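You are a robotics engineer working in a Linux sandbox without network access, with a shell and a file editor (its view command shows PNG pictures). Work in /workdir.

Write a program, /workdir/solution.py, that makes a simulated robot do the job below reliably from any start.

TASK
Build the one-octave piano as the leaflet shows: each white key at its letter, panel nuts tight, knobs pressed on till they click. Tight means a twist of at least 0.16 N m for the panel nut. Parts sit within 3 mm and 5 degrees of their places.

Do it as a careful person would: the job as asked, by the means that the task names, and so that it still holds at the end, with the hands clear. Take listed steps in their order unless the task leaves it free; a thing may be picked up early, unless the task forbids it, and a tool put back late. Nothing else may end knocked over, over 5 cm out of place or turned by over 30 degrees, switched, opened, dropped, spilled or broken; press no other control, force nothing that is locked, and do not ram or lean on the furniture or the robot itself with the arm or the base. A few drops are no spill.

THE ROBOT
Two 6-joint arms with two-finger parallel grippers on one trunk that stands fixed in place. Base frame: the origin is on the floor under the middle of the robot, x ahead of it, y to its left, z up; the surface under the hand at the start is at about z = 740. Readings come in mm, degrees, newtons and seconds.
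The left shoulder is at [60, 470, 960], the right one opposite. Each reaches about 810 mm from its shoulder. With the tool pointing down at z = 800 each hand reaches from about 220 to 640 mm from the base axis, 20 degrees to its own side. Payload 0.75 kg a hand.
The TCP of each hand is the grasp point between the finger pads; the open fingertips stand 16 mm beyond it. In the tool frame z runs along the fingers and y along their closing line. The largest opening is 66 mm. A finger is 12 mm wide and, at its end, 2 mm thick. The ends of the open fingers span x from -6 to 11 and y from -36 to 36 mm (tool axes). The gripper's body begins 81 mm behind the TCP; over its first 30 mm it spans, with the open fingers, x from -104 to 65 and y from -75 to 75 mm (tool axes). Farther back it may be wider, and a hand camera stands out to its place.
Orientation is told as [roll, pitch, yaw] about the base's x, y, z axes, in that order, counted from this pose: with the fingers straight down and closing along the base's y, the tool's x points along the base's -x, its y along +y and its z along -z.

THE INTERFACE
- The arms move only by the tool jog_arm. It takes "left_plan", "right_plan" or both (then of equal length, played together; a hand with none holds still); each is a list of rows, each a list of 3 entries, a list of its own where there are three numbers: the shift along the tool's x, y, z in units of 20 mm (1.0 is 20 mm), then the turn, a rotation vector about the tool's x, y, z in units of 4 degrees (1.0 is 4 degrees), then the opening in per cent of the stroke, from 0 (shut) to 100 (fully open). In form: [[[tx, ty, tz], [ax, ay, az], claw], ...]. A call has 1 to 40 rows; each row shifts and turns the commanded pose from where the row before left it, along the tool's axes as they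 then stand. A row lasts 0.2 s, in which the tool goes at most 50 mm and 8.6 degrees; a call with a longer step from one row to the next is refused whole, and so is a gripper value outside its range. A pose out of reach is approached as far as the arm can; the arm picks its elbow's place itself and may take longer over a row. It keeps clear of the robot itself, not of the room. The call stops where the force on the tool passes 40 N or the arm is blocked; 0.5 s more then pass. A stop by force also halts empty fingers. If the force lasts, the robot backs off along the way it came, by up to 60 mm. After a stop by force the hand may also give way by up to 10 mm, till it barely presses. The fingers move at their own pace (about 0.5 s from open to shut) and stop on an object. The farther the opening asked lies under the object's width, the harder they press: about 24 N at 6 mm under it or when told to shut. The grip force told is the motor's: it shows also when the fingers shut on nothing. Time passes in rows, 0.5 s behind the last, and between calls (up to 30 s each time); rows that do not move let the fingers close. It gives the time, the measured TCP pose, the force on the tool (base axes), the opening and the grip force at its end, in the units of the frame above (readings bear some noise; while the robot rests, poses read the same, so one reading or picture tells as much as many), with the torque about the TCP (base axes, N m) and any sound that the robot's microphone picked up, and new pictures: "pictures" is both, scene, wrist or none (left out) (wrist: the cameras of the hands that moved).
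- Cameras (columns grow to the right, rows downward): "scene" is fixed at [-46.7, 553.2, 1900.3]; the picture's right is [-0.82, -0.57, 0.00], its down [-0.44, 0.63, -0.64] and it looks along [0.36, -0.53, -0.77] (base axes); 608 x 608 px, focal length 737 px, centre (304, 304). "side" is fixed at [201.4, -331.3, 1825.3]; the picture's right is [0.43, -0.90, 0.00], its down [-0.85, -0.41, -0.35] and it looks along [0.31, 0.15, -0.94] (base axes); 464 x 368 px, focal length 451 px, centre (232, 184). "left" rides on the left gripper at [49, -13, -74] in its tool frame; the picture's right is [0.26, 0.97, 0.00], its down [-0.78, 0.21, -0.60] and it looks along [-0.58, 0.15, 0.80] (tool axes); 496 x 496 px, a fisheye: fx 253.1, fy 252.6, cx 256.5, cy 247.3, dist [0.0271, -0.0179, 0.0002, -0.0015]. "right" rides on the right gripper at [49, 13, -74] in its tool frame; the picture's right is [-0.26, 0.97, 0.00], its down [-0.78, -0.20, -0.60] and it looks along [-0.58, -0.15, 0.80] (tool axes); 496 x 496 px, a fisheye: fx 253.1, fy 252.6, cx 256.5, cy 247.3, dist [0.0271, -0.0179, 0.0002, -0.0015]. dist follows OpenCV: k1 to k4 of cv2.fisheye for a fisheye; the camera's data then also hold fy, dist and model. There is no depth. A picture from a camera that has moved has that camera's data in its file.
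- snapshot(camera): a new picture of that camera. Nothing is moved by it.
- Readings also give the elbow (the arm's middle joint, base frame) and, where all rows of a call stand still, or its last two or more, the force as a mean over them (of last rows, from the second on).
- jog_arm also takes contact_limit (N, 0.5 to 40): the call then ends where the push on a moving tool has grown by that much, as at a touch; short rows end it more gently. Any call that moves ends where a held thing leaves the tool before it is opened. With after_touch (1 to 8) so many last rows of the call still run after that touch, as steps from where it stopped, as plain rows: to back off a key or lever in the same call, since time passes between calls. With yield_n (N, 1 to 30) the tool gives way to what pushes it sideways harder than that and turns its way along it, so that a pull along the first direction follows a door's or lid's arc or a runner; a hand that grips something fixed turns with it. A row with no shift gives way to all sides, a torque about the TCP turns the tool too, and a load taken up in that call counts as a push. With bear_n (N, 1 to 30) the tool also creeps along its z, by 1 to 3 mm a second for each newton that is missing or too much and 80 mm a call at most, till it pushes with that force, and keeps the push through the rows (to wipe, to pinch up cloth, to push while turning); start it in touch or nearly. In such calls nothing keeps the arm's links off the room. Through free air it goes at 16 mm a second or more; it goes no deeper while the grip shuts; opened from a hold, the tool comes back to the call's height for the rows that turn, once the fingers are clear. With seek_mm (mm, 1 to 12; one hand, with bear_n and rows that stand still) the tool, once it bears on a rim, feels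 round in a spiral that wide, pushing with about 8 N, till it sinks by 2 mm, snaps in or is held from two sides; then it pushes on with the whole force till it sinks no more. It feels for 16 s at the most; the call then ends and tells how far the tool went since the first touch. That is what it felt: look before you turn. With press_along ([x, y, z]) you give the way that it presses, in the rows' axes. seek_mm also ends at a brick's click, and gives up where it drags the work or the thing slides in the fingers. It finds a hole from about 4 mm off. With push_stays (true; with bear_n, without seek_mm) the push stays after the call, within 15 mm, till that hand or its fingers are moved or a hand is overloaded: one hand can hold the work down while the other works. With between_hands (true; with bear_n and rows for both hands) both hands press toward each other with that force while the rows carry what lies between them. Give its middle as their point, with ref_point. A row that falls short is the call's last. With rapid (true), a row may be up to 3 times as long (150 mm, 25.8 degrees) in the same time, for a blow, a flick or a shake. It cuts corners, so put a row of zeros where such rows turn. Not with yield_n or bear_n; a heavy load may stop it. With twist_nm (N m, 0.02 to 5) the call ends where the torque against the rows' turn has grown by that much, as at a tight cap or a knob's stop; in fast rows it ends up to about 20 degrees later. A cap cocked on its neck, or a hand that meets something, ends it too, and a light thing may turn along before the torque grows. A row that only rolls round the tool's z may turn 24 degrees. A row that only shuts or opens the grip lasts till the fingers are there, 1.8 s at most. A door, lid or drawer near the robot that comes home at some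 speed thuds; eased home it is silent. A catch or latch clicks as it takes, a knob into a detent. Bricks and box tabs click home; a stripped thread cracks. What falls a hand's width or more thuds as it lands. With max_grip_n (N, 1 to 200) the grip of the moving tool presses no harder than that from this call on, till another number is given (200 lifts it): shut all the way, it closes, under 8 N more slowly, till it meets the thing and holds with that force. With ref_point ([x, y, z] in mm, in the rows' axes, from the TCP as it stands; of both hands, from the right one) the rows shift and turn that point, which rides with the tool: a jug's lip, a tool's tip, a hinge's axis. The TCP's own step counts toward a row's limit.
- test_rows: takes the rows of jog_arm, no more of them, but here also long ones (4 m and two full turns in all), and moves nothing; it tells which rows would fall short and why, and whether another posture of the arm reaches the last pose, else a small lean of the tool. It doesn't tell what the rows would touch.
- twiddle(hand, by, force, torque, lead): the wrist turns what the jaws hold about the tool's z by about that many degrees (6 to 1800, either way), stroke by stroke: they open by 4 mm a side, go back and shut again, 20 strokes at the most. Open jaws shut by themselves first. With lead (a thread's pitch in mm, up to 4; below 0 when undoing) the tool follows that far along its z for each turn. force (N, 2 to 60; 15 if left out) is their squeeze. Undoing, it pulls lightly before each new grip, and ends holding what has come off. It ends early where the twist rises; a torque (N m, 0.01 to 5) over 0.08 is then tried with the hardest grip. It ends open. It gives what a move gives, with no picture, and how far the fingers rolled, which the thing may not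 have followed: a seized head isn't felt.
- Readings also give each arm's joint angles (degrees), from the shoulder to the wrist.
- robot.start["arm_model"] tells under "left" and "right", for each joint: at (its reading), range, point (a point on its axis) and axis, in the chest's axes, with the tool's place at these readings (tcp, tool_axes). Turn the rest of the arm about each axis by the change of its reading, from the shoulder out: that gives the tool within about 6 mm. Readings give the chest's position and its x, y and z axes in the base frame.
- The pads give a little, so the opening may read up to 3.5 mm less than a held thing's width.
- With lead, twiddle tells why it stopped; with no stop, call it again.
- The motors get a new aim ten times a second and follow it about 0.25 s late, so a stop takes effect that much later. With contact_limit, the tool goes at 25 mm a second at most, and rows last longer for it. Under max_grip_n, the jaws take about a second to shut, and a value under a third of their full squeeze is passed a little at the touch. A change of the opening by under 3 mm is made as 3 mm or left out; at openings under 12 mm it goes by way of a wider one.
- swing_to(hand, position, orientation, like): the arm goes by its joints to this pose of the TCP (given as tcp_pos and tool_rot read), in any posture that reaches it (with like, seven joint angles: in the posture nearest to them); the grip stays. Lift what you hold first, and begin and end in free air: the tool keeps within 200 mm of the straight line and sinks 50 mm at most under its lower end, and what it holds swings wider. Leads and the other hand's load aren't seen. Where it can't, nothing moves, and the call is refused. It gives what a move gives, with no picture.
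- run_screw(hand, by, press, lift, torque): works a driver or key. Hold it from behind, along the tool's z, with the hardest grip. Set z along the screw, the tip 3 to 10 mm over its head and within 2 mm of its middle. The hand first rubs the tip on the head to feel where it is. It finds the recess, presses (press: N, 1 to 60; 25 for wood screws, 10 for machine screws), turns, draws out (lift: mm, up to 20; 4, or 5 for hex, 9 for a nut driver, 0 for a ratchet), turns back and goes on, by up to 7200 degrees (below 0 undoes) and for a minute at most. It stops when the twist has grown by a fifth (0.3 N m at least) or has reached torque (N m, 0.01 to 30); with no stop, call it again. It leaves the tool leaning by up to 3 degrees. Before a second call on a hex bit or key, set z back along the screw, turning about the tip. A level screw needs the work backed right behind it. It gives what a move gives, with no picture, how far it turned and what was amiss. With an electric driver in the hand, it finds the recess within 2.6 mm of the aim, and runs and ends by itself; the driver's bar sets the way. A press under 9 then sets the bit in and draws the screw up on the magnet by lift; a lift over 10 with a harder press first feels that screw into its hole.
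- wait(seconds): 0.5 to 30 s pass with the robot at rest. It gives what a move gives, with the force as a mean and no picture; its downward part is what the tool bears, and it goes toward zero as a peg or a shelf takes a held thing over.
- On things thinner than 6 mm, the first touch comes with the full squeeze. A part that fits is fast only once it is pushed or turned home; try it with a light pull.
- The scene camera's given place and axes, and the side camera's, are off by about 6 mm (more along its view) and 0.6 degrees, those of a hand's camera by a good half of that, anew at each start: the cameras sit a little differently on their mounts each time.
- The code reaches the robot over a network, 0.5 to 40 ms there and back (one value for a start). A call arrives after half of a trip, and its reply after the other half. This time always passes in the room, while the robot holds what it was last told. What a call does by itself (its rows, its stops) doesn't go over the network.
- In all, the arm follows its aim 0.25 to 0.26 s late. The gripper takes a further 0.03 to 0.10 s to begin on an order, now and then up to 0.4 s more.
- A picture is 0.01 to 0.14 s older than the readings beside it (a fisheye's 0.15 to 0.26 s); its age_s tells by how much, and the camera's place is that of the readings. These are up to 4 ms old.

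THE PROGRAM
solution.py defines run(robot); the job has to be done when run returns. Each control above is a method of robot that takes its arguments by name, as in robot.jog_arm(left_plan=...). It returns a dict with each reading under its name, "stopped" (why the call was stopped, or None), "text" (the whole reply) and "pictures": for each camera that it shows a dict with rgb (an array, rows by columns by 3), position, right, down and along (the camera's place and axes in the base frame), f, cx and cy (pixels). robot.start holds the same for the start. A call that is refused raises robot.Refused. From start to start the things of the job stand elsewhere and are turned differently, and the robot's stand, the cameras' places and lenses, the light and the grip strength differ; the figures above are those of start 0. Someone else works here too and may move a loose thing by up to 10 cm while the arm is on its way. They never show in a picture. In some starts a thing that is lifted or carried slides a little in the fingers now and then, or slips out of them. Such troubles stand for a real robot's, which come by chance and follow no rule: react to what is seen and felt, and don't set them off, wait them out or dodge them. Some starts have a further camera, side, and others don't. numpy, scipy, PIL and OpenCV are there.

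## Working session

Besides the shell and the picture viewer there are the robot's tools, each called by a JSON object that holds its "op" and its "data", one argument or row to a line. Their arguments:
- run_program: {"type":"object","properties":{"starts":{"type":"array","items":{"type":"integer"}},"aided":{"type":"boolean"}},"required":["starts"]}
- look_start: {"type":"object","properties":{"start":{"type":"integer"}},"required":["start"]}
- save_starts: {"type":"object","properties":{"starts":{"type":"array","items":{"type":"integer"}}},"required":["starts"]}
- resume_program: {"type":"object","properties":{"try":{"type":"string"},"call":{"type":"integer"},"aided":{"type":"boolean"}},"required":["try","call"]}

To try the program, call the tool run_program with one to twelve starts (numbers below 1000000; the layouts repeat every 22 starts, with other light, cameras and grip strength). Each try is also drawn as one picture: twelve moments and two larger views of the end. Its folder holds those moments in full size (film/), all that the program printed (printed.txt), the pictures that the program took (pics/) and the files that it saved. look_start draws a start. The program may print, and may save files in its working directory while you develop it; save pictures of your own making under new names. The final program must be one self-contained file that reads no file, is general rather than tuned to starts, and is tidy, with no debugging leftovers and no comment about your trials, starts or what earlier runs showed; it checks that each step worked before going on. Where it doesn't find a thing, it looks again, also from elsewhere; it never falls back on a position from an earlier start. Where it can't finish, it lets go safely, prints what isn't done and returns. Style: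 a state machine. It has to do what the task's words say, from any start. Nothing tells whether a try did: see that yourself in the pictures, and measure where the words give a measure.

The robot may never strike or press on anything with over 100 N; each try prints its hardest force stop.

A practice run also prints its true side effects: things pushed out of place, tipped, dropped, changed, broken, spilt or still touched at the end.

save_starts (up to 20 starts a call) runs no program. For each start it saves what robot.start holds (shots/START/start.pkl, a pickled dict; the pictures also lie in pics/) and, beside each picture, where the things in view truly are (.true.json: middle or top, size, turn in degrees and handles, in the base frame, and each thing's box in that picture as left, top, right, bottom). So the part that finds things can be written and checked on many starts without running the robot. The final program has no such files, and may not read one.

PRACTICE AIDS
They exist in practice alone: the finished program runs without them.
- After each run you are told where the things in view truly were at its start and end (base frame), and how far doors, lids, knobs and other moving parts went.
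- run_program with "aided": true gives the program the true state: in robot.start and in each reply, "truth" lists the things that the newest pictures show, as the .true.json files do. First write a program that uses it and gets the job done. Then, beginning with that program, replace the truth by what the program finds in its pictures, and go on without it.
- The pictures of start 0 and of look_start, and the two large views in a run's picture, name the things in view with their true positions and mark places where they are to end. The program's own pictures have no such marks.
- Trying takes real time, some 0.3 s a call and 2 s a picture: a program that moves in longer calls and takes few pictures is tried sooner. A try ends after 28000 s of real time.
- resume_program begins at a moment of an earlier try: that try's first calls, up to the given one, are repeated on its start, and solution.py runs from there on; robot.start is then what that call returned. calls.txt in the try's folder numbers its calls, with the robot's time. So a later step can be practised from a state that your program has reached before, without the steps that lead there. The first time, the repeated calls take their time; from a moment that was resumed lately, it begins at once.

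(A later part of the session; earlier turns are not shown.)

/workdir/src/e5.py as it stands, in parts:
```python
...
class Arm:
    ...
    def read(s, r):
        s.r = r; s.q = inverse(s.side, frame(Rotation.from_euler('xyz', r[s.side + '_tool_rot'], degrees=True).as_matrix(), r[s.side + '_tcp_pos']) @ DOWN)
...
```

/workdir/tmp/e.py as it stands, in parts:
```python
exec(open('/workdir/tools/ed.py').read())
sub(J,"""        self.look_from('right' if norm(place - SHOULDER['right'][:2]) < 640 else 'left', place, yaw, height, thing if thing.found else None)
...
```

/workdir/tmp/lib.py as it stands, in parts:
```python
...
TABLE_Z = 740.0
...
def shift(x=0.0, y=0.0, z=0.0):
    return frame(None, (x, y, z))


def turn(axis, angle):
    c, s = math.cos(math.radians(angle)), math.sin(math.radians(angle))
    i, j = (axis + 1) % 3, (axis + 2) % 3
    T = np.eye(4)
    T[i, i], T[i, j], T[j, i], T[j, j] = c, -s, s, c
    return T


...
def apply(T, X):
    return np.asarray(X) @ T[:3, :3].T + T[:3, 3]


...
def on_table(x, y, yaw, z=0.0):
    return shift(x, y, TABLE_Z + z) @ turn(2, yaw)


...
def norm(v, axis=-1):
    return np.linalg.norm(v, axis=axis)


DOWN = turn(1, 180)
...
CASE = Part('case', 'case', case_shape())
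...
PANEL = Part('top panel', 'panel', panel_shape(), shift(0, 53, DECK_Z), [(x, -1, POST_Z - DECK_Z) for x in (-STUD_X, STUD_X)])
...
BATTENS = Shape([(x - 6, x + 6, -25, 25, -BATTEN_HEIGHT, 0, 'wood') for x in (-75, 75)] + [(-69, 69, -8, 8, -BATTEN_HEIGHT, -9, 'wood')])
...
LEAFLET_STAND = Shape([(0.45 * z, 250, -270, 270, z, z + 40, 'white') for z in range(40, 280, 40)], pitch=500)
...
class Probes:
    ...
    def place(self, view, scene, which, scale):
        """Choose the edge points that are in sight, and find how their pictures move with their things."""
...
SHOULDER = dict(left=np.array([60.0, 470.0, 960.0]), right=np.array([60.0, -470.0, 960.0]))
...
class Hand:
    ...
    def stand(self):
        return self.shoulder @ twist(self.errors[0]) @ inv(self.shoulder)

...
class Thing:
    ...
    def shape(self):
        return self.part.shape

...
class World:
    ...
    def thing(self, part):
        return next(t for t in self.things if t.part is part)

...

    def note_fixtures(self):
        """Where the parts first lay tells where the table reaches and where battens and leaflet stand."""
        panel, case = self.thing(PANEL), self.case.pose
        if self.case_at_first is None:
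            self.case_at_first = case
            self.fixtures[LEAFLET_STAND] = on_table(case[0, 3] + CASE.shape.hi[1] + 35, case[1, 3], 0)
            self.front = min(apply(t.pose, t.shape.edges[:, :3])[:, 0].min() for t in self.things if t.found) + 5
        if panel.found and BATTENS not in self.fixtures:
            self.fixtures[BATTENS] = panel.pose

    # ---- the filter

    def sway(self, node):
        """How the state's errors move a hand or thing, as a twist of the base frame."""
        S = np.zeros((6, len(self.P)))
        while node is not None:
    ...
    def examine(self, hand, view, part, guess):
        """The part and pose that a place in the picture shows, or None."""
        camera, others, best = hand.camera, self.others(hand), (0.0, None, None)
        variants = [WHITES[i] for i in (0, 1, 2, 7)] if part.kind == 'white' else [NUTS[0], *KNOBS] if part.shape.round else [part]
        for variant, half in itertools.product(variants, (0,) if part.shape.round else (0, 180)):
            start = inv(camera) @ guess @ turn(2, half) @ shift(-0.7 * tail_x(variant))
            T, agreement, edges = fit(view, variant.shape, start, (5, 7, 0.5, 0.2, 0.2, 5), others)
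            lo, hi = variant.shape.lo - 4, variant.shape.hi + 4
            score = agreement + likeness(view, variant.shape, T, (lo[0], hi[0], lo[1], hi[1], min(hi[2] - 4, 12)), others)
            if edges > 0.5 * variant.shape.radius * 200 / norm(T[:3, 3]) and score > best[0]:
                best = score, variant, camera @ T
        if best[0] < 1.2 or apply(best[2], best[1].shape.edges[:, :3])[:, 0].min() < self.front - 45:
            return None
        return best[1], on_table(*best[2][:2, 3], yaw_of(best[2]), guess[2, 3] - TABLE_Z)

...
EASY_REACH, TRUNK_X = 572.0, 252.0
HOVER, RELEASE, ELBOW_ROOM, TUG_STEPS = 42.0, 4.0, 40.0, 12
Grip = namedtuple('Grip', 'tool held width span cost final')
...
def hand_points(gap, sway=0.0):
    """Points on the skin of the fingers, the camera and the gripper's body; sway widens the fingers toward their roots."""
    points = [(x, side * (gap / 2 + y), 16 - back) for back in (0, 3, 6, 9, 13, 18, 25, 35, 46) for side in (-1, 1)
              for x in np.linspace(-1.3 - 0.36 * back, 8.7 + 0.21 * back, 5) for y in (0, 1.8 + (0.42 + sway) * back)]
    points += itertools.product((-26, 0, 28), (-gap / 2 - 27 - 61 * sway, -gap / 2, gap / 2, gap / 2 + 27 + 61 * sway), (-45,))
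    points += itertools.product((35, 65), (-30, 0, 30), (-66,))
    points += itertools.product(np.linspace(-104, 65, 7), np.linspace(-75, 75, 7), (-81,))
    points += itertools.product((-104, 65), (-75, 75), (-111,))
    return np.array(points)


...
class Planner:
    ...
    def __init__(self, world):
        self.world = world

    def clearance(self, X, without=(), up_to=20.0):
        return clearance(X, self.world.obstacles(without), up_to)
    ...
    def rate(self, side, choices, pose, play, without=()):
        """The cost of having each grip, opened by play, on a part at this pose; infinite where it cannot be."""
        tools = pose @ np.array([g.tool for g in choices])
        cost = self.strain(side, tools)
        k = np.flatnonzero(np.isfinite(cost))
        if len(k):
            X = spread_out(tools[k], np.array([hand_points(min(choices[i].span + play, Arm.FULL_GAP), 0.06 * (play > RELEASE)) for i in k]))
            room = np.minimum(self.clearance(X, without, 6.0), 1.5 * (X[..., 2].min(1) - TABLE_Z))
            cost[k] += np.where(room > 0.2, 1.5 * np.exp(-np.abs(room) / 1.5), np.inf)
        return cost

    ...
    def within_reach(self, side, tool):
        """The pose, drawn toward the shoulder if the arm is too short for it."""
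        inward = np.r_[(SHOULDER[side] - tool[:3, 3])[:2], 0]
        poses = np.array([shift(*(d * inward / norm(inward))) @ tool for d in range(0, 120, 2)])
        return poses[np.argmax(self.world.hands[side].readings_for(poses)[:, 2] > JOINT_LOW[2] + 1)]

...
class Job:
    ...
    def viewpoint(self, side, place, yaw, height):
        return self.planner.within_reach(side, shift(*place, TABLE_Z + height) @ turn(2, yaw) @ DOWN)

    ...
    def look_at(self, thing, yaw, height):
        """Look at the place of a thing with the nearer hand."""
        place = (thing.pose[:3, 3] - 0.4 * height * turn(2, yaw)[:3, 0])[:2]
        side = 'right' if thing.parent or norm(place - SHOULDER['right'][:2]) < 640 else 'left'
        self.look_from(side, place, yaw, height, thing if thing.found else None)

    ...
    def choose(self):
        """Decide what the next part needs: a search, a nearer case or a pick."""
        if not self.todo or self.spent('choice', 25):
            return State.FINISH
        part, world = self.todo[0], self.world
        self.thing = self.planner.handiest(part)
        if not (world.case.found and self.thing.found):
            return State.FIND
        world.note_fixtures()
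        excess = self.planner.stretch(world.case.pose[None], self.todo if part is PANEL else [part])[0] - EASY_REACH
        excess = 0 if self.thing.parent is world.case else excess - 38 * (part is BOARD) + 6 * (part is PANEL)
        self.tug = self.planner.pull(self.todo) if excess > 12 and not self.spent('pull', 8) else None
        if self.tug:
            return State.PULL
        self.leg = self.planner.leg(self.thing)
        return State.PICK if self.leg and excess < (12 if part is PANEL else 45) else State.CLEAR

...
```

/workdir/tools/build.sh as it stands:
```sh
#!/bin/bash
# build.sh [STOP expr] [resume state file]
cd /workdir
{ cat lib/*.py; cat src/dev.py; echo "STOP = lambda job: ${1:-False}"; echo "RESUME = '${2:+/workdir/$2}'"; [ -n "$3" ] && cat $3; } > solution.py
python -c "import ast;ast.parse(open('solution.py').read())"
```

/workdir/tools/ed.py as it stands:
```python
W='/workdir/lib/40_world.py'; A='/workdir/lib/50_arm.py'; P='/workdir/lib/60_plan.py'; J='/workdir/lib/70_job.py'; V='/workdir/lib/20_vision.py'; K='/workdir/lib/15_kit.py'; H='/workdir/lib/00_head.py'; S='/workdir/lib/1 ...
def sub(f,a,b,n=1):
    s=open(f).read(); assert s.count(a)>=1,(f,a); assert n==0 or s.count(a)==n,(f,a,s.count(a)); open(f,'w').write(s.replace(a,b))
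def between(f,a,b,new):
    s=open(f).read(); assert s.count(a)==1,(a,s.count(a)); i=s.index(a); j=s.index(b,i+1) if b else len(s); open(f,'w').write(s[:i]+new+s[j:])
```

```bash
cd /workdir; python - <<'E'
exec(open('/workdir/tools/ed.py').read())
sub(W,'''        if best[0] < 1.2 or apply(best[2], best[1].shape.edges[:, :3])[:, 0].min() < self.front - 45:
''','''        if best[0] < 1.2 or not self.may_lie(best[1].shape, best[2]):
''')
sub(W,'''    def note_fixtures(self):
        """Where the parts first lay tells where the table reaches and where battens and leaflet stand."""
        panel, case = self.thing(PANEL), self.case.pose
        if self.case_at_first is None:
            self.case_at_first = case
            self.fixtures[LEAFLET_STAND] = on_table(case[0, 3] + CASE.shape.hi[1] + 35, case[1, 3], 0)
            self.front = min(apply(t.pose, t.shape.edges[:, :3])[:, 0].min() for t in self.things if t.found) + 5
        if panel.found and BATTENS not in self.fixtures:
            self.fixtures[BATTENS] = panel.pose
''','''    def note_fixtures(self):
        """Where the parts first lay tells where the table reaches and where battens and leaflet stand."""
        panel, case = self.thing(PANEL), self.case.pose
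        if not self.front:
            self.case_at_first = case
            self.fixtures[LEAFLET_STAND] = on_table(case[0, 3] + CASE.shape.hi[1] + 35, case[1, 3], 0)
            self.front = min(apply(t.pose, t.shape.edges[:, :3])[:, 0].min() for t in self.things if t.found) + 5
        if panel.found and BATTENS not in self.fixtures:
            self.fixtures[BATTENS] = panel.pose

    def may_lie(self, shape, pose):
        """False for what is seen off the table's front, or on the leaflet behind the case."""
        x, y = (pose - (self.case_at_first if self.front else self.case.pose))[:2, 3]
        return apply(pose, shape.edges[:, :3])[:, 0].min() > self.front - 45 and (x < 100 or abs(y) > 170)
''')
sub(P,'''    """Points on the skin of the fingers, the camera and the gripper's body; sway widens the fingers toward their roots."""
    points = [(x, side * (gap / 2 + y), 16 - back) for back in (0, 3, 6, 9, 13, 18, 25, 35, 46) for side in (-1, 1)
              for x in np.linspace(-1.3 - 0.36 * back, 8.7 + 0.21 * back, 5) for y in (0, 1.8 + (0.42 + sway) * back)]
    points += itertools.product((-26, 0, 28), (-gap / 2 - 27 - 61 * sway, -gap / 2, gap / 2, gap / 2 + 27 + 61 * sway), (-45,))
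''','''    """Points on the skin of the fingers, the camera and the gripper's body; sway widens the fingers toward their roots."""
    points = [(x, side * (gap / 2 + y), 16 - back) for back in (0, 3, 6, 9, 13, 18, 25, 35, 46) for side in (-1, 1)
              for x in np.linspace(-1.3 - (0.36 + sway) * back, 8.7 + (0.21 + sway) * back, 5) for y in (0, 1.8 + (0.42 + sway) * back)]
    wide = 27 + 61 * sway
    points += itertools.product((-wide, 0, wide), (-gap / 2 - wide, -gap / 2, gap / 2, gap / 2 + wide), (-45,))
''')
sub(P,'''        self.world = world

    def clearance''','''        self.world, self.sway = world, SWAY

    def clearance''')
sub(P,"0.06 * (play > RELEASE)","self.sway * (play > RELEASE)")
sub(P,"HOVER, RELEASE, ELBOW_ROOM, TUG_STEPS = 42.0, 4.0, 40.0, 12","HOVER, RELEASE, ELBOW_ROOM, SWAY, TUG_STEPS = 42.0, 4.0, 40.0, 0.08, 12")
sub(P,"for d in range(0, 120, 2)])","for d in range(0, 400, 2)])")
sub(J,'''        world.note_fixtures()
''','''        world.note_fixtures()
        self.planner.sway = SWAY * (1 + 0.6 * (self.count['recovery'] % 4))
''')
sub(J,"return self.planner.within_reach(side, shift(*place, TABLE_Z + height) @ turn(2, yaw) @ DOWN)","return self.planner.within_reach(side, shift(max(place[0], TRUNK_X + 20), place[1], TABLE_Z + height) @ turn(2, yaw) @ DOWN)")
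sub(J,'''        side = 'right' if thing.parent or norm(place - SHOULDER['right'][:2]) < 640 else 'left'
''','''        side = 'right' if thing.parent or norm(place - SHOULDER['right'][:2]) < max(640, norm(place - SHOULDER['left'][:2])) else 'left'
''')
E
(python tools/p1.py 0 1 2 3 4 5 6 7 8 9 10 > tmp/p1a.txt & python tools/p1.py 11 12 13 14 15 16 17 18 19 20 21 > tmp/p1b.txt; wait); cat tmp/p1a.txt tmp/p1b.txt | sed 's/([0-9]*)//g'
```

```text
0 24s board:-15 pull72 pull36 C:10 D:15 E>l E:-5 F>r F:-5 G:-5 A>l A:-10 B:-10 W>l W:-5 pull72 b1:25 b2>l b2:-10 b3>l b3:-10 b4>r b4 b5>l b5:-5 pull54 panel leftN rightN red yellow green>l green
1 17s board pull72 C D:5 E>l E:-5 F:15 G:-5 A>l A:-5 B:-5 W>r W:-10 b1 b2 b3:-10 b4:20 b5>ls b5:-5 pull36 panel leftN rightN red yellow green>l green
2 19s board pull72 C:5 D:10 E>l E F:-5 G:-5 A>ls A B:-5 W>l W:-5 pull72 b1 b2:20 b3>l b3:5 b4>r b4 b5>ls b5:-5 pull36 panel leftN rightN red yellow green>l green
3 30s pull42 board:-10 pull72 pull36 C:5 D:15 E>l E:-5 F:-10 G:-5 A>l A:10 B:-5 W>ls W:-5 b1>r b1:5 b2>l b2:5 b3>l b3:5 b4>r b4 b5>l b5:10 pull72 pull30 panel:5 leftN rightN red yellow green>l green
4 24s board:-10 pull72 pull66 C D:10 E>l E:-5 F:5 G:-5 A>l A:-5 B:-5 W>ls W:-15 b1 b2:15 b3>l b3 b4>l b4 b5>l b5 pull54 panel leftN rightN red yellow green>l green
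5 36s pull54 board:-5 pull60 C:15 D:15 E>l E F:-15 G A>l A:-5 B:-5 W>l W:5 pull72 b1:25 b2>l b2:5 b3>l b3:5 b4>r b4 b5>l b5:-10 pull18 CLEAR leftN>r pull60 panel leftN rightN red yellow green>l green
6 28s pull42 board:-15 pull72 pull48 C:5 D:20 E>l E:-10 F>r F:-5 G A>l A:-10 B W>l W:15 b1:-5 b2>l b2:10 b3>l b3:10 b4>r b4 b5>l b5:5 pull72 pull48 panel leftN rightN red yellow green>l green
7 18s board pull72 C:5 D:5 E>l E:5 F:-15 G:-5 A>l A B:-5 W>r W:-5 pull72 b1 b2:10 b3:-10 b4>l b4 b5>l b5:-5 CLEAR panel leftN rightN red yellow green>l green
8 17s board pull72 C:5 D:15 E>l E:-5 F:-5 G:-5 A>l A:-5 B:-5 W>l W:-5 b1 b2:15 b3>l b3:5 b4>l b4:5 b5>l b5:5 pull54 panel:5 leftN rightN red yellow green>l green
9 19s board pull72 C D:5 E>l E F:20 G:-5 A>l A:-5 B:-5 W>ls W:-5 b1:15 b2:25 b3>l b3:5 b4>r b4 b5>ls b5 pull72 pull18 panel leftN rightN red yellow green>l green
10 37s pull42 board:-10 pull72 pull30 C:10 D:20 E>l E:-5 F>r F:-5 G A>l A:-10 B:-5 W>l W:-10 pull72 b1:5 b2>l b2:10 b3>l b3:10 b4>r b4 b5>l b5:-10 pull72 pull24 panel leftN rightN red yellow green>l green
11 28s pull30 board:-15 pull72 pull36 C:5 D:10 E>l E:10 F>r F:-5 G A>l A:-5 B W>l W:10 b1:5 b2:10 b3>l b3:5 b4>l b4 b5>l b5:5 pull72 pull42 panel leftN rightN red yellow green>l green
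12 35s pull30 board>r pull36 board:-15 C:-5 pull72 D:-20 E>l E:5 F:-10 G:-10 A>l A:-10 B W>l W:-5 b1>l b1:5 b2>l b2 b3>r b3 b4>r b4 b5>ls b5:5 panel leftN rightN red yellow green>l green
13 19s board pull72 C:-15 D:5 E>l E F:-5 G:-5 A>l A:-5 B:-5 W>l W:10 b1>r b1:5 b2 b3>l b3 b4>l b4 b5>l b5 pull72 pull30 panel leftN rightN red yellow green>l green
14 22s board:5 pull72 pull72 C D:10 E>l E:-5 F:-5 G:-5 A>l A:-5 B:5 W>l W:-5 b1:-10 b2:-5 b3>l b3:5 b4>l b4 b5>l b5:5 pull72 panel leftN rightN red yellow green>l green
15 24s board:-15 pull72 pull60 C:15 D>l D E>l E:-5 F>r F:-5 G:-5 A>l A:-5 B:-5 W>ls W:-15 b1:5 b2:-10 b3>l b3:5 b4>l b4:5 b5>l b5:-10 pull72 pull60 panel leftN rightN red yellow green>l green
16 15s board pull72 C:10 D E>l E:-5 F:-5 G:-5 A>l A B:-5 W>r W:-5 b1:5 b2:10 b3:20 b4:-20 b5>l b5:-5 pull72 panel leftN rightN red yellow green>l green
17 38s pull72 CLEAR B>r CLEAR F>r pull54 board:10 C:-5 D:-25 E>l E:-10 F:-5 pull60 G:5 A>l A:-5 B:-5 W>ls W:-5 b1:-10 b2:-5 b3>l b3:-10 b4>l b4:-10 b5>l b5:-5 panel leftN rightN red yellow green>l green
18 29s pull24 board:-15 C:5 pull72 D>l D:-10 E>l E:-5 F>r F:-5 G:-5 A>l A:-5 B pull36 W>l W:-5 b1 b2>l b2:-10 b3>l b3:5 b4>l b4:5 b5>r b5 panel leftN rightN red yellow green>l green
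19 22s board:-15 pull72 pull54 C:5 D:5 E>l E:5 F:-15 G:-5 A>l A:-5 B:-5 W>l W:-15 b1:5 b2:25 b3>l b3:5 b4>r b4 b5>l b5:-10 pull72 pull36 panel leftN rightN red yellow green>l green
20 25s board:-10 pull72 pull66 C:10 D:5 E>l E:-5 F:-5 G:-5 A>l A:-5 B W>l W:10 b1 b2>l b2:-5 b3>l b3:-5 b4>l b4:-5 b5>r b5 pull48 panel leftN rightN red yellow green>l green
21 16s board:-10 pull72 C:5 D:10 E>l E F:-10 G A>ls A:-5 B:-5 W>l W:-10 pull72 b1 b2:10 b3:-10 b4>l b4 b5>l b5 panel leftN rightN red yellow green>l green
```

```bash
cd /workdir; tools/build.sh "_R.clock>3600"; python tools/mock.py 3 2>&1 | tail -3; cp -r lib old/lib_ctx_g; df -h /workdir | tail -1
```

```text
  mock: seated right nut at left nut [  0.01  -0.06   0.    -0.08   0.06 100.47]
  mock: seated right nut at left nut [  0.01  -0.06   0.    -0.08   0.06 100.49]
Not done: left nut, right nut, red knob, yellow knob, green knob
/dev/vda        252G   17G   65G  21% /
```

{"op": "run_program", "data": {
  "starts": [25,30,33,35,36,38,40,41,42,43,44,45]
}}

```text
start 25: the program ran to its end; ended at 1900 s after 940 calls; force stops 0; side effects: none; picture: runs/032_start25/film.png
truly, at the start (base frame, mm): piano case middle [636.0, -152.0, 773.0], turned -93.0 degrees; contact board middle [482.0, -124.0, 745.0], turned -96.0 degrees; white piano key middle [599.0, -367.0, 752.0], turned -96.0 degrees; white piano key middle [400.0, 27.0, 752.0], turned -109.0 degrees; white piano key middle [622.0, 164.0, 752.0], turned -97.0 degrees; white piano key middle [582.0, -314.0, 752.0], turned -93.0 degrees; white piano key middle [432.0, -369.0, 752.0], turned -95.0 degrees; white piano key middle [744.0, 245.0, 752.0], turned -20.0 degrees; white piano key middle [418.0, -321.0, 752.0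], turned -87.0 degrees; wide piano key middle [616.0, 39.0, 752.0], turned -85.0 degrees; black piano key middle [592.0, 100.0, 752.0], turned -77.0 degrees; black piano key middle [480.0, 109.0, 752.0], turned -90.0 degrees; black piano key middle [719.0, -436.0, 752.0], turned 125.0 degrees; black piano key middle [449.0, 175.0, 752.0], turned -112.0 degrees; black piano key middle [601.0, -562.0, 752.0], turned 62.0 degrees; top panel middle [359.0, -169.0, 758.0], turned -94.0 degrees
truly, at the end (base frame, mm): piano case middle [476.0, -267.0, 773.0], turned -99.0 degrees; contact board middle [444.0, -262.0, 755.0], turned -99.0 degrees; white piano key middle [477.0, -183.0, 772.0], turned -99.0 degrees; white piano key middle [474.0, -206.0, 772.0], turned -100.0 degrees; white piano key middle [470.0, -230.0, 772.0], turned -100.0 degrees; white piano key middle [466.0, -253.0, 772.0], turned -100.0 degrees; white piano key middle [462.0, -276.0, 772.0], turned -99.0 degrees; white piano key middle [459.0, -299.0, 772.0], turned -100.0 degrees; white piano key middle [455.0, -323.0, 772.0], turned -100.0 degrees; wide piano key middle [452.0, -346.0, 772.0], turned -100.0 degrees; black piano key middle [476.0, -318.0, 772.0], turned -99.0 degrees; black piano key middle [481.0, -291.0, 772.0], turned -100.0 degrees; black piano key middle [492.0, -224.0, 772.0], turned -99.0 degrees; black piano key middle [485.0, -265.0, 772.0], turned -99.0 degrees; black piano key middle [496.0, -196.0, 772.0], turned -99.0 degrees; top panel middle [528.0, -275.0, 790.0], turned -99.0 degrees
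The piano is built.

start 30: the program ran to its end; ended at 1809 s after 899 calls; force stops 0; side effects: none; picture: runs/032_start30/film.png
truly, at the start (base frame, mm): piano case middle [539.0, -140.0, 773.0], turned -90.0 degrees; contact board middle [399.0, -130.0, 745.0], turned -84.0 degrees; white piano key middle [525.0, -360.0, 752.0], turned -106.0 degrees; white piano key middle [394.0, 38.0, 752.0], turned -81.0 degrees; white piano key middle [519.0, 173.0, 752.0], turned -106.0 degrees; white piano key middle [571.0, -301.0, 752.0], turned 86.0 degrees; white piano key middle [334.0, -373.0, 752.0], turned -88.0 degrees; white piano key middle [609.0, 279.0, 752.0], turned -39.0 degrees; white piano key middle [375.0, -320.0, 752.0], turned -84.0 degrees; wide piano key middle [554.0, 33.0, 752.0], turned -88.0 degrees; black piano key middle [593.0, 98.0, 752.0], turned -111.0 degrees; black piano key middle [359.0, 103.0, 752.0], turned -89.0 degrees; black piano key middle [616.0, -456.0, 752.0], turned -101.0 degrees; black piano key middle [387.0, 159.0, 752.0], turned -82.0 degrees; black piano key middle [551.0, -519.0, 752.0], turned -51.0 degrees; top panel middle [315.0, -158.0, 758.0], turned -94.0 degrees
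truly, at the end (base frame, mm): piano case middle [451.0, -235.0, 773.0], turned -100.0 degrees; contact board middle [419.0, -229.0, 755.0], turned -100.0 degrees; white piano key middle [455.0, -151.0, 772.0], turned -101.0 degrees; white piano key middle [450.0, -175.0, 772.0], turned -101.0 degrees; white piano key middle [447.0, -198.0, 772.0], turned -101.0 degrees; white piano key middle [443.0, -221.0, 772.0], turned -100.0 degrees; white piano key middle [438.0, -244.0, 772.0], turned -101.0 degrees; white piano key middle [434.0, -267.0, 772.0], turned -101.0 degrees; white piano key middle [430.0, -291.0, 772.0], turned -101.0 degrees; wide piano key middle [426.0, -314.0, 772.0], turned -100.0 degrees; black piano key middle [451.0, -286.0, 772.0], turned -100.0 degrees; black piano key middle [460.0, -233.0, 772.0], turned -100.0 degrees; black piano key middle [468.0, -192.0, 772.0], turned -100.0 degrees; black piano key middle [456.0, -259.0, 772.0], turned -100.0 degrees; black piano key middle [473.0, -164.0, 772.0], turned -100.0 degrees; top panel middle [503.0, -245.0, 790.0], turned -101.0 degrees
The piano is built.

start 33: the program ran to its end; ended at 408 s after 212 calls; force stops 0; side effects: none; picture: runs/032_start33/film.png
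truly, at the start (base frame, mm): piano case middle [612.0, -119.0, 773.0], turned -84.0 degrees; contact board middle [449.0, -131.0, 745.0], turned -99.0 degrees; white piano key middle [570.0, -368.0, 752.0], turned -89.0 degrees; white piano key middle [413.0, -5.0, 752.0], turned -92.0 degrees; white piano key middle [661.0, 176.0, 752.0], turned -95.0 degrees; white piano key middle [640.0, -284.0, 752.0], turned -97.0 degrees; white piano key middle [418.0, -369.0, 752.0], turned -89.0 degrees; white piano key middle [572.0, 276.0, 752.0], turned 101.0 degrees; white piano key middle [423.0, -315.0, 752.0], turned -90.0 degrees; wide piano key middle [578.0, 38.0, 752.0], turned -89.0 degrees; black piano key middle [604.0, 105.0, 752.0], turned -114.0 degrees; black piano key middle [395.0, 75.0, 752.0], turned 62.0 degrees; black piano key middle [652.0, -490.0, 752.0], turned -19.0 degrees; black piano key middle [369.0, 147.0, 752.0], turned -102.0 degrees; black piano key middle [576.0, -488.0, 752.0], turned -139.0 degrees; top panel middle [350.0, -169.0, 758.0], turned -87.0 degrees
truly, at the end (base frame, mm): piano case middle [584.0, -135.0, 773.0], turned -89.0 degrees; contact board middle [481.0, -106.0, 745.0], turned -91.0 degrees; white piano key middle [570.0, -368.0, 752.0], turned -89.0 degrees; white piano key middle [412.0, -5.0, 752.0], turned -89.0 degrees; white piano key middle [661.0, 176.0, 752.0], turned -95.0 degrees; white piano key middle [640.0, -284.0, 752.0], turned -97.0 degrees; white piano key middle [418.0, -369.0, 752.0], turned -89.0 degrees; white piano key middle [572.0, 276.0, 752.0], turned 101.0 degrees; white piano key middle [423.0, -315.0, 752.0], turned -90.0 degrees; wide piano key middle [578.0, 38.0,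 752.0], turned -89.0 degrees; black piano key middle [604.0, 105.0, 752.0], turned -114.0 degrees; black piano key middle [395.0, 75.0, 752.0], turned 62.0 degrees; black piano key middle [652.0, -490.0, 752.0], turned -19.0 degrees; black piano key middle [369.0, 147.0, 752.0], turned -102.0 degrees; black piano key middle [576.0, -488.0, 752.0], turned -139.0 degrees; top panel middle [350.0, -169.0, 758.0], turned -87.0 degrees
contact board: the fingers did not get down round the contact board
contact board: the fingers did not get down round the contact board
contact board: the fingers did not get down round the contact board
contact board: the fingers did not get down round the contact board
contact board: the fingers did not get down round the contact board
contact board: the fingers did not get down round the contact board
contact board: the fingers did not get down round the key D
contact board: the fingers did not get down round the key D
contact board: the fingers did not get down round the key D
Not done: contact board, key C, key D, key E, key F, key G, key A, key B, wide key C, black key 1, black key 2, black key 3, black key 4, black key 5, top panel, left nut, right nut, red knob, yellow knob, green knob

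start 35: the program ran to its end; ended at 1900 s after 945 calls; force stops 0; side effects: none; picture: runs/032_start35/film.png
truly, at the start (base frame, mm): piano case middle [557.0, -152.0, 773.0], turned -85.0 degrees; contact board middle [398.0, -171.0, 745.0], turned -91.0 degrees; white piano key middle [625.0, -369.0, 752.0], turned 91.0 degrees; white piano key middle [344.0, 35.0, 752.0], turned -81.0 degrees; white piano key middle [662.0, 121.0, 752.0], turned -86.0 degrees; white piano key middle [521.0, -313.0, 752.0], turned -83.0 degrees; white piano key middle [381.0, -428.0, 752.0], turned -75.0 degrees; white piano key middle [431.0, 241.0, 752.0], turned 92.0 degrees; white piano key middle [358.0, -316.0, 752.0], turned -83.0 degrees; wide piano key middle [577.0, 28.0, 752.0], turned -69.0 degrees; black piano key middle [518.0, 116.0, 752.0], turned -93.0 degrees; black piano key middle [522.0, 164.0, 752.0], turned -83.0 degrees; black piano key middle [593.0, -457.0, 752.0], turned -111.0 degrees; black piano key middle [346.0, 147.0, 752.0], turned -126.0 degrees; black piano key middle [527.0, -567.0, 752.0], turned -3.0 degrees; top panel middle [312.0, -123.0, 758.0], turned -82.0 degrees
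truly, at the end (base frame, mm): piano case middle [475.0, -220.0, 773.0], turned -75.0 degrees; contact board middle [444.0, -227.0, 755.0], turned -74.0 degrees; white piano key middle [442.0, -143.0, 772.0], turned -75.0 degrees; white piano key middle [449.0, -166.0, 772.0], turned -75.0 degrees; white piano key middle [455.0, -188.0, 772.0], turned -75.0 degrees; white piano key middle [462.0, -211.0, 772.0], turned -75.0 degrees; white piano key middle [468.0, -234.0, 772.0], turned -75.0 degrees; white piano key middle [474.0, -256.0, 772.0], turned -75.0 degrees; white piano key middle [481.0, -279.0, 772.0], turned -75.0 degrees; wide piano key middle [487.0, -302.0, 772.0], turned -75.0 degrees; black piano key middle [498.0, -266.0, 772.0], turned -74.0 degrees; black piano key middle [491.0, -239.0, 772.0], turned -75.0 degrees; black piano key middle [473.0, -174.0, 772.0], turned -75.0 degrees; black piano key middle [484.0, -214.0, 772.0], turned -75.0 degrees; black piano key middle [465.0, -147.0, 772.0], turned -75.0 degrees; top panel middle [526.0, -205.0, 790.0], turned -75.0 degrees
The piano is built.

start 36: the program ran to its end; ended at 1852 s after 913 calls; force stops 0; side effects: none; picture: runs/032_start36/film.png
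truly, at the start (base frame, mm): piano case middle [565.0, -138.0, 773.0], turned -83.0 degrees; contact board middle [412.0, -101.0, 745.0], turned -97.0 degrees; white piano key middle [527.0, -361.0, 752.0], turned -95.0 degrees; white piano key middle [386.0, 28.0, 752.0], turned -89.0 degrees; white piano key middle [623.0, 147.0, 752.0], turned 93.0 degrees; white piano key middle [518.0, -298.0, 752.0], turned -84.0 degrees; white piano key middle [377.0, -376.0, 752.0], turned -91.0 degrees; white piano key middle [652.0, 278.0, 752.0], turned 162.0 degrees; white piano key middle [372.0, -290.0, 752.0], turned -94.0 degrees; wide piano key middle [531.0, 39.0, 752.0], turned -94.0 degrees; black piano key middle [642.0, 101.0, 752.0], turned 93.0 degrees; black piano key middle [489.0, 102.0, 752.0], turned -74.0 degrees; black piano key middle [470.0, -476.0, 752.0], turned 100.0 degrees; black piano key middle [475.0, 238.0, 752.0], turned -153.0 degrees; black piano key middle [646.0, -382.0, 752.0], turned 54.0 degrees; top panel middle [307.0, -134.0, 758.0], turned -78.0 degrees
truly, at the end (base frame, mm): piano case middle [471.0, -205.0, 773.0], turned -79.0 degrees; contact board middle [439.0, -211.0, 755.0], turned -78.0 degrees; white piano key middle [444.0, -126.0, 772.0], turned -79.0 degrees; white piano key middle [449.0, -149.0, 772.0], turned -79.0 degrees; white piano key middle [453.0, -172.0, 772.0], turned -79.0 degrees; white piano key middle [458.0, -195.0, 772.0], turned -79.0 degrees; white piano key middle [463.0, -218.0, 772.0], turned -79.0 degrees; white piano key middle [467.0, -241.0, 772.0], turned -79.0 degrees; white piano key middle [472.0, -264.0, 772.0], turned -79.0 degrees; wide piano key middle [476.0, -287.0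, 772.0], turned -79.0 degrees; black piano key middle [490.0, -252.0, 772.0], turned -79.0 degrees; black piano key middle [485.0, -226.0, 772.0], turned -79.0 degrees; black piano key middle [471.0, -159.0, 772.0], turned -79.0 degrees; black piano key middle [480.0, -199.0, 772.0], turned -79.0 degrees; black piano key middle [465.0, -131.0, 772.0], turned -79.0 degrees; top panel middle [523.0, -194.0, 790.0], turned -79.0 degrees
The piano is built.

start 38: the program ran to its end; ended at 1767 s after 917 calls; force stops 0; side effects: none; picture: runs/032_start38/film.png
truly, at the start (base frame, mm): piano case middle [557.0, -187.0, 773.0], turned -102.0 degrees; contact board middle [390.0, -192.0, 745.0], turned 85.0 degrees; white piano key middle [592.0, -420.0, 752.0], turned -104.0 degrees; white piano key middle [351.0, -21.0, 752.0], turned -83.0 degrees; white piano key middle [595.0, 127.0, 752.0], turned 120.0 degrees; white piano key middle [564.0, -355.0, 752.0], turned -94.0 degrees; white piano key middle [432.0, -430.0, 752.0], turned -86.0 degrees; white piano key middle [546.0, 209.0, 752.0], turned -81.0 degrees; white piano key middle [331.0, -350.0, 752.0], turned -96.0 degrees; wide piano key middle [567.0, -19.0, 752.0], turned -96.0 degrees; black piano key middle [602.0, 41.0, 752.0], turned -89.0 degrees; black piano key middle [370.0, 39.0, 752.0], turned -104.0 degrees; black piano key middle [550.0, -506.0, 752.0], turned -108.0 degrees; black piano key middle [345.0, 101.0, 752.0], turned -67.0 degrees; black piano key middle [649.0, -594.0, 752.0], turned -132.0 degrees; top panel middle [315.0, -196.0, 758.0], turned -90.0 degrees
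truly, at the end (base frame, mm): piano case middle [468.0, -242.0, 773.0], turned -107.0 degrees; contact board middle [438.0, -233.0, 755.0], turned -107.0 degrees; white piano key middle [482.0, -160.0, 772.0], turned -107.0 degrees; white piano key middle [475.0, -182.0, 772.0], turned -107.0 degrees; white piano key middle [468.0, -205.0, 772.0], turned -107.0 degrees; white piano key middle [461.0, -227.0, 772.0], turned -107.0 degrees; white piano key middle [454.0, -250.0, 772.0], turned -108.0 degrees; white piano key middle [448.0, -273.0, 772.0], turned -107.0 degrees; white piano key middle [441.0, -295.0, 772.0], turned -107.0 degrees; wide piano key middle [434.0, -318.0, 772.0], turned -107.0 degrees; black piano key middle [463.0, -293.0, 772.0], turned -107.0 degrees; black piano key middle [490.0, -202.0, 772.0], turned -107.0 degrees; black piano key middle [498.0, -174.0, 772.0], turned -107.0 degrees; black piano key middle [470.0, -267.0, 772.0], turned -107.0 degrees; black piano key middle [478.0, -241.0, 772.0], turned -107.0 degrees; top panel middle [520.0, -257.0, 790.0], turned -107.0 degrees
The piano is built.

start 40: the program ran to its end; ended at 2292 s after 1057 calls; force stops 0; side effects: none; picture: runs/032_start40/film.png
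truly, at the start (base frame, mm): piano case middle [593.0, -129.0, 773.0], turned 82.0 degrees; contact board middle [456.0, -150.0, 745.0], turned -91.0 degrees; white piano key middle [623.0, -377.0, 752.0], turned -88.0 degrees; white piano key middle [431.0, 52.0, 752.0], turned -88.0 degrees; white piano key middle [612.0, 149.0, 752.0], turned -99.0 degrees; white piano key middle [600.0, -309.0, 752.0], turned -76.0 degrees; white piano key middle [428.0, -398.0, 752.0], turned -103.0 degrees; white piano key middle [726.0, 245.0, 752.0], turned 178.0 degrees; white piano key middle [408.0, -311.0, 752.0], turned -92.0 degrees; wide piano key middle [610.0, 30.0, 752.0], turned -94.0 degrees; black piano key middle [580.0, 93.0, 752.0], turned -107.0 degrees; black piano key middle [405.0, 97.0, 752.0], turned -90.0 degrees; black piano key middle [610.0, -444.0, 752.0], turned -104.0 degrees; black piano key middle [479.0, 140.0, 752.0], turned -83.0 degrees; black piano key middle [523.0, -550.0, 752.0], turned 69.0 degrees; top panel middle [371.0, -151.0, 758.0], turned -98.0 degrees
truly, at the end (base frame, mm): piano case middle [497.0, -199.0, 773.0], turned 99.0 degrees; contact board middle [530.0, -194.0, 755.0], turned 99.0 degrees; white piano key middle [522.0, -279.0, 772.0], turned 99.0 degrees; white piano key middle [518.0, -255.0, 772.0], turned 100.0 degrees; white piano key middle [514.0, -232.0, 772.0], turned 99.0 degrees; white piano key middle [510.0, -209.0, 772.0], turned 100.0 degrees; white piano key middle [506.0, -186.0, 772.0], turned 100.0 degrees; white piano key middle [502.0, -163.0, 772.0], turned 100.0 degrees; white piano key middle [499.0, -139.0, 772.0], turned 100.0 degrees; wide piano key middle [495.0, -116.0,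 772.0], turned 100.0 degrees; black piano key middle [480.0, -151.0, 772.0], turned 100.0 degrees; black piano key middle [489.0, -204.0, 772.0], turned 100.0 degrees; black piano key middle [500.0, -273.0, 772.0], turned 99.0 degrees; black piano key middle [484.0, -178.0, 772.0], turned 100.0 degrees; black piano key middle [496.0, -245.0, 772.0], turned 99.0 degrees; top panel middle [445.0, -208.0, 790.0], turned 100.0 degrees
The piano is built.

start 41: the program ran to its end; ended at 792 s after 335 calls; force stops 0; side effects: none; picture: runs/032_start41/film.png
truly, at the start (base frame, mm): piano case middle [600.0, -135.0, 773.0], turned -95.0 degrees; contact board middle [462.0, -180.0, 745.0], turned -87.0 degrees; white piano key middle [609.0, -366.0, 752.0], turned -92.0 degrees; white piano key middle [381.0, 9.0, 752.0], turned -99.0 degrees; white piano key middle [589.0, 160.0, 752.0], turned -87.0 degrees; white piano key middle [594.0, -302.0, 752.0], turned -92.0 degrees; white piano key middle [406.0, -362.0, 752.0], turned -100.0 degrees; white piano key middle [530.0, 261.0, 752.0], turned 33.0 degrees; white piano key middle [379.0, -308.0, 752.0], turned -87.0 degrees; wide piano key middle [603.0, 36.0, 752.0], turned -95.0 degrees; black piano key middle [627.0, 78.0, 752.0], turned -89.0 degrees; black piano key middle [443.0, 64.0, 752.0], turned -76.0 degrees; black piano key middle [589.0, -412.0, 752.0], turned -78.0 degrees; black piano key middle [392.0, 131.0, 752.0], turned -80.0 degrees; black piano key middle [750.0, -422.0, 752.0], turned 79.0 degrees; top panel middle [349.0, -158.0, 758.0], turned -94.0 degrees
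truly, at the end (base frame, mm): piano case middle [485.0, -163.0, 773.0], turned -93.0 degrees; contact board middle [453.0, -162.0, 755.0], turned -93.0 degrees; white piano key middle [477.0, -81.0, 772.0], turned -92.0 degrees; white piano key middle [476.0, -105.0, 772.0], turned -92.0 degrees; white piano key middle [476.0, -128.0, 772.0], turned -92.0 degrees; white piano key middle [474.0, -151.0, 772.0], turned -93.0 degrees; white piano key middle [474.0, -174.0, 772.0], turned -93.0 degrees; white piano key middle [384.0, -43.0, 767.0], turned -153.0 degrees; white piano key middle [379.0, -308.0, 752.0], turned -87.0 degrees; wide piano key middle [603.0, 36.0, 752.0], turned -95.0 degrees; black piano key middle [627.0, 78.0, 752.0], turned -89.0 degrees; black piano key middle [443.0, 64.0, 752.0], turned -76.0 degrees; black piano key middle [589.0, -412.0, 752.0], turned -78.0 degrees; black piano key middle [392.0, 131.0, 752.0], turned -80.0 degrees; black piano key middle [750.0, -422.0, 752.0], turned 79.0 degrees; top panel middle [349.0, -158.0, 758.0], turned -94.0 degrees
key A: the right arm was stopped (stopped in row 16 (right hand): the held thing left the tool; the commanded pose is now the measured one)
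Not done: key A, key B, wide key C, black key 1, black key 2, black key 3, black key 4, black key 5, top panel, left nut, right nut, red knob, yellow knob, green knob

start 42: the program ran to its end; ended at 1872 s after 931 calls; force stops 0; side effects: none; picture: runs/032_start42/film.png
truly, at the start (base frame, mm): piano case middle [552.0, -115.0, 773.0], turned -88.0 degrees; contact board middle [402.0, -91.0, 745.0], turned -88.0 degrees; white piano key middle [601.0, -369.0, 752.0], turned -95.0 degrees; white piano key middle [337.0, 43.0, 752.0], turned -89.0 degrees; white piano key middle [531.0, 194.0, 752.0], turned 78.0 degrees; white piano key middle [644.0, -300.0, 752.0], turned 87.0 degrees; white piano key middle [374.0, -376.0, 752.0], turned -79.0 degrees; white piano key middle [511.0, 282.0, 752.0], turned -53.0 degrees; white piano key middle [445.0, -312.0, 752.0], turned -99.0 degrees; wide piano key middle [519.0, 45.0, 752.0], turned -89.0 degrees; black piano key middle [498.0, 109.0, 752.0], turned -76.0 degrees; black piano key middle [355.0, 101.0, 752.0], turned -98.0 degrees; black piano key middle [536.0, -452.0, 752.0], turned -121.0 degrees; black piano key middle [367.0, 152.0, 752.0], turned -70.0 degrees; black piano key middle [630.0, -559.0, 752.0], turned -29.0 degrees; top panel middle [308.0, -115.0, 758.0], turned -92.0 degrees
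truly, at the end (base frame, mm): piano case middle [454.0, -191.0, 773.0], turned -72.0 degrees; contact board middle [424.0, -201.0, 755.0], turned -72.0 degrees; white piano key middle [418.0, -116.0, 772.0], turned -72.0 degrees; white piano key middle [426.0, -138.0, 772.0], turned -72.0 degrees; white piano key middle [433.0, -161.0, 772.0], turned -72.0 degrees; white piano key middle [441.0, -183.0, 772.0], turned -72.0 degrees; white piano key middle [448.0, -205.0, 772.0], turned -72.0 degrees; white piano key middle [455.0, -228.0, 772.0], turned -72.0 degrees; white piano key middle [462.0, -250.0, 772.0], turned -72.0 degrees; wide piano key middle [469.0, -273.0, 772.0], turned -72.0 degrees; black piano key middle [471.0, -210.0, 772.0], turned -72.0 degrees; black piano key middle [462.0, -185.0, 772.0], turned -72.0 degrees; black piano key middle [440.0, -119.0, 772.0], turned -72.0 degrees; black piano key middle [449.0, -146.0, 772.0], turned -72.0 degrees; black piano key middle [479.0, -236.0, 772.0], turned -72.0 degrees; top panel middle [504.0, -175.0, 790.0], turned -72.0 degrees
key F: the right arm was stopped (stopped in row 5 (right hand): the held thing left the tool; the commanded pose is now the measured one)
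The piano is built.

start 43: the program ran to its end; ended at 1921 s after 944 calls; force stops 0; side effects: none; picture: runs/032_start43/film.png
truly, at the start (base frame, mm): piano case middle [558.0, -128.0, 773.0], turned -82.0 degrees; contact board middle [402.0, -105.0, 745.0], turned -89.0 degrees; white piano key middle [558.0, -358.0, 752.0], turned -87.0 degrees; white piano key middle [365.0, 34.0, 752.0], turned -92.0 degrees; white piano key middle [531.0, 124.0, 752.0], turned -88.0 degrees; white piano key middle [543.0, -297.0, 752.0], turned -78.0 degrees; white piano key middle [373.0, -367.0, 752.0], turned -89.0 degrees; white piano key middle [705.0, 118.0, 752.0], turned 108.0 degrees; white piano key middle [390.0, -301.0, 752.0], turned 92.0 degrees; wide piano key middle [584.0, 44.0, 752.0], turned -93.0 degrees; black piano key middle [555.0, 82.0, 752.0], turned -90.0 degrees; black piano key middle [316.0, 73.0, 752.0], turned -90.0 degrees; black piano key middle [559.0, -462.0, 752.0], turned -63.0 degrees; black piano key middle [367.0, 171.0, 752.0], turned 2.0 degrees; black piano key middle [419.0, -525.0, 752.0], turned 84.0 degrees; top panel middle [316.0, -124.0, 758.0], turned -93.0 degrees
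truly, at the end (base frame, mm): piano case middle [469.0, -213.0, 773.0], turned -78.0 degrees; contact board middle [437.0, -219.0, 755.0], turned -78.0 degrees; white piano key middle [441.0, -134.0, 772.0], turned -79.0 degrees; white piano key middle [446.0, -157.0, 772.0], turned -79.0 degrees; white piano key middle [451.0, -180.0, 772.0], turned -78.0 degrees; white piano key middle [456.0, -203.0, 772.0], turned -79.0 degrees; white piano key middle [461.0, -226.0, 772.0], turned -79.0 degrees; white piano key middle [465.0, -249.0, 772.0], turned -79.0 degrees; white piano key middle [470.0, -272.0, 772.0], turned -79.0 degrees; wide piano key middle [475.0, -296.0, 772.0], turned -78.0 degrees; black piano key middle [488.0, -260.0, 772.0], turned -79.0 degrees; black piano key middle [469.0, -167.0, 772.0], turned -79.0 degrees; black piano key middle [463.0, -139.0, 772.0], turned -79.0 degrees; black piano key middle [483.0, -234.0, 772.0], turned -78.0 degrees; black piano key middle [477.0, -207.0, 772.0], turned -78.0 degrees; top panel middle [520.0, -202.0, 790.0], turned -78.0 degrees
The piano is built.

start 44: the program ran to its end; ended at 1707 s after 922 calls; force stops 0; side effects: none; picture: runs/032_start44/film.png
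truly, at the start (base frame, mm): piano case middle [590.0, -127.0, 773.0], turned -92.0 degrees; contact board middle [455.0, -93.0, 745.0], turned -88.0 degrees; white piano key middle [570.0, -360.0, 752.0], turned -91.0 degrees; white piano key middle [406.0, 41.0, 752.0], turned -84.0 degrees; white piano key middle [626.0, 177.0, 752.0], turned -120.0 degrees; white piano key middle [608.0, -298.0, 752.0], turned -82.0 degrees; white piano key middle [425.0, -395.0, 752.0], turned -93.0 degrees; white piano key middle [630.0, 254.0, 752.0], turned -90.0 degrees; white piano key middle [405.0, -296.0, 752.0], turned 77.0 degrees; wide piano key middle [585.0, 40.0, 752.0], turned -98.0 degrees; black piano key middle [621.0, 91.0, 752.0], turned -88.0 degrees; black piano key middle [476.0, 97.0, 752.0], turned -98.0 degrees; black piano key middle [707.0, -425.0, 752.0], turned -55.0 degrees; black piano key middle [503.0, 217.0, 752.0], turned -72.0 degrees; black piano key middle [686.0, -522.0, 752.0], turned -10.0 degrees; top panel middle [366.0, -126.0, 758.0], turned -95.0 degrees
truly, at the end (base frame, mm): piano case middle [474.0, -246.0, 773.0], turned -102.0 degrees; contact board middle [443.0, -239.0, 755.0], turned -102.0 degrees; white piano key middle [480.0, -162.0, 772.0], turned -102.0 degrees; white piano key middle [475.0, -185.0, 772.0], turned -102.0 degrees; white piano key middle [470.0, -209.0, 772.0], turned -102.0 degrees; white piano key middle [465.0, -232.0, 772.0], turned -102.0 degrees; white piano key middle [461.0, -255.0, 772.0], turned -102.0 degrees; white piano key middle [456.0, -278.0, 772.0], turned -102.0 degrees; white piano key middle [452.0, -301.0, 772.0], turned -102.0 degrees; wide piano key middle [447.0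, -324.0, 772.0], turned -102.0 degrees; black piano key middle [472.0, -297.0, 772.0], turned -102.0 degrees; black piano key middle [483.0, -244.0, 772.0], turned -101.0 degrees; black piano key middle [497.0, -176.0, 772.0], turned -101.0 degrees; black piano key middle [492.0, -204.0, 772.0], turned -102.0 degrees; black piano key middle [478.0, -270.0, 772.0], turned -102.0 degrees; top panel middle [526.0, -256.0, 790.0], turned -102.0 degrees
Not done: left nut, right nut, red knob, yellow knob, green knob

start 45: the program ran to its end; ended at 1579 s after 730 calls; force stops 0; side effects: none; picture: runs/032_start45/film.png
truly, at the start (base frame, mm): piano case middle [523.0, -177.0, 773.0], turned -94.0 degrees; contact board middle [383.0, -210.0, 745.0], turned -90.0 degrees; white piano key middle [542.0, -436.0, 752.0], turned -77.0 degrees; white piano key middle [380.0, 1.0, 752.0], turned -91.0 degrees; white piano key middle [508.0, 126.0, 752.0], turned 155.0 degrees; white piano key middle [556.0, -348.0, 752.0], turned -87.0 degrees; white piano key middle [380.0, -415.0, 752.0], turned -87.0 degrees; white piano key middle [626.0, 218.0, 752.0], turned 113.0 degrees; white piano key middle [330.0, -353.0, 752.0], turned -90.0 degrees; wide piano key middle [562.0, -17.0, 752.0], turned -90.0 degrees; black piano key middle [633.0, 68.0, 752.0], turned -179.0 degrees; black piano key middle [343.0, -62.0, 752.0], turned -93.0 degrees; black piano key middle [531.0, -517.0, 752.0], turned 106.0 degrees; black piano key middle [384.0, 85.0, 752.0], turned -68.0 degrees; black piano key middle [453.0, -565.0, 752.0], turned -2.0 degrees; top panel middle [298.0, -206.0, 758.0], turned -86.0 degrees
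truly, at the end (base frame, mm): piano case middle [451.0, -216.0, 773.0], turned -94.0 degrees; contact board middle [419.0, -215.0, 755.0], turned -94.0 degrees; white piano key middle [445.0, -133.0, 772.0], turned -95.0 degrees; white piano key middle [444.0, -156.0, 772.0], turned -94.0 degrees; white piano key middle [442.0, -180.0, 772.0], turned -94.0 degrees; white piano key middle [441.0, -203.0, 772.0], turned -94.0 degrees; white piano key middle [440.0, -227.0, 772.0], turned -94.0 degrees; white piano key middle [438.0, -250.0, 772.0], turned -95.0 degrees; white piano key middle [436.0, -275.0, 772.0], turned -94.0 degrees; wide piano key middle [434.0, -298.0, 772.0], turned -94.0 degrees; black piano key middle [456.0, -268.0, 772.0], turned -94.0 degrees; black piano key middle [464.0, -144.0, 772.0], turned -94.0 degrees; black piano key middle [460.0, -214.0, 772.0], turned -94.0 degrees; black piano key middle [458.0, -241.0, 772.0], turned -94.0 degrees; black piano key middle [463.0, -172.0, 772.0], turned -94.0 degrees; top panel middle [503.0, -220.0, 790.0], turned -94.0 degrees
key A: the left arm was stopped (stopped in row 5 (left hand): the held thing left the tool; the commanded pose is now the measured one)
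left nut: the right arm was stopped (stopped in row 7 (right hand): the held thing left the tool; the commanded pose is now the measured one)
Not done: right nut, red knob, yellow knob, green knob
```

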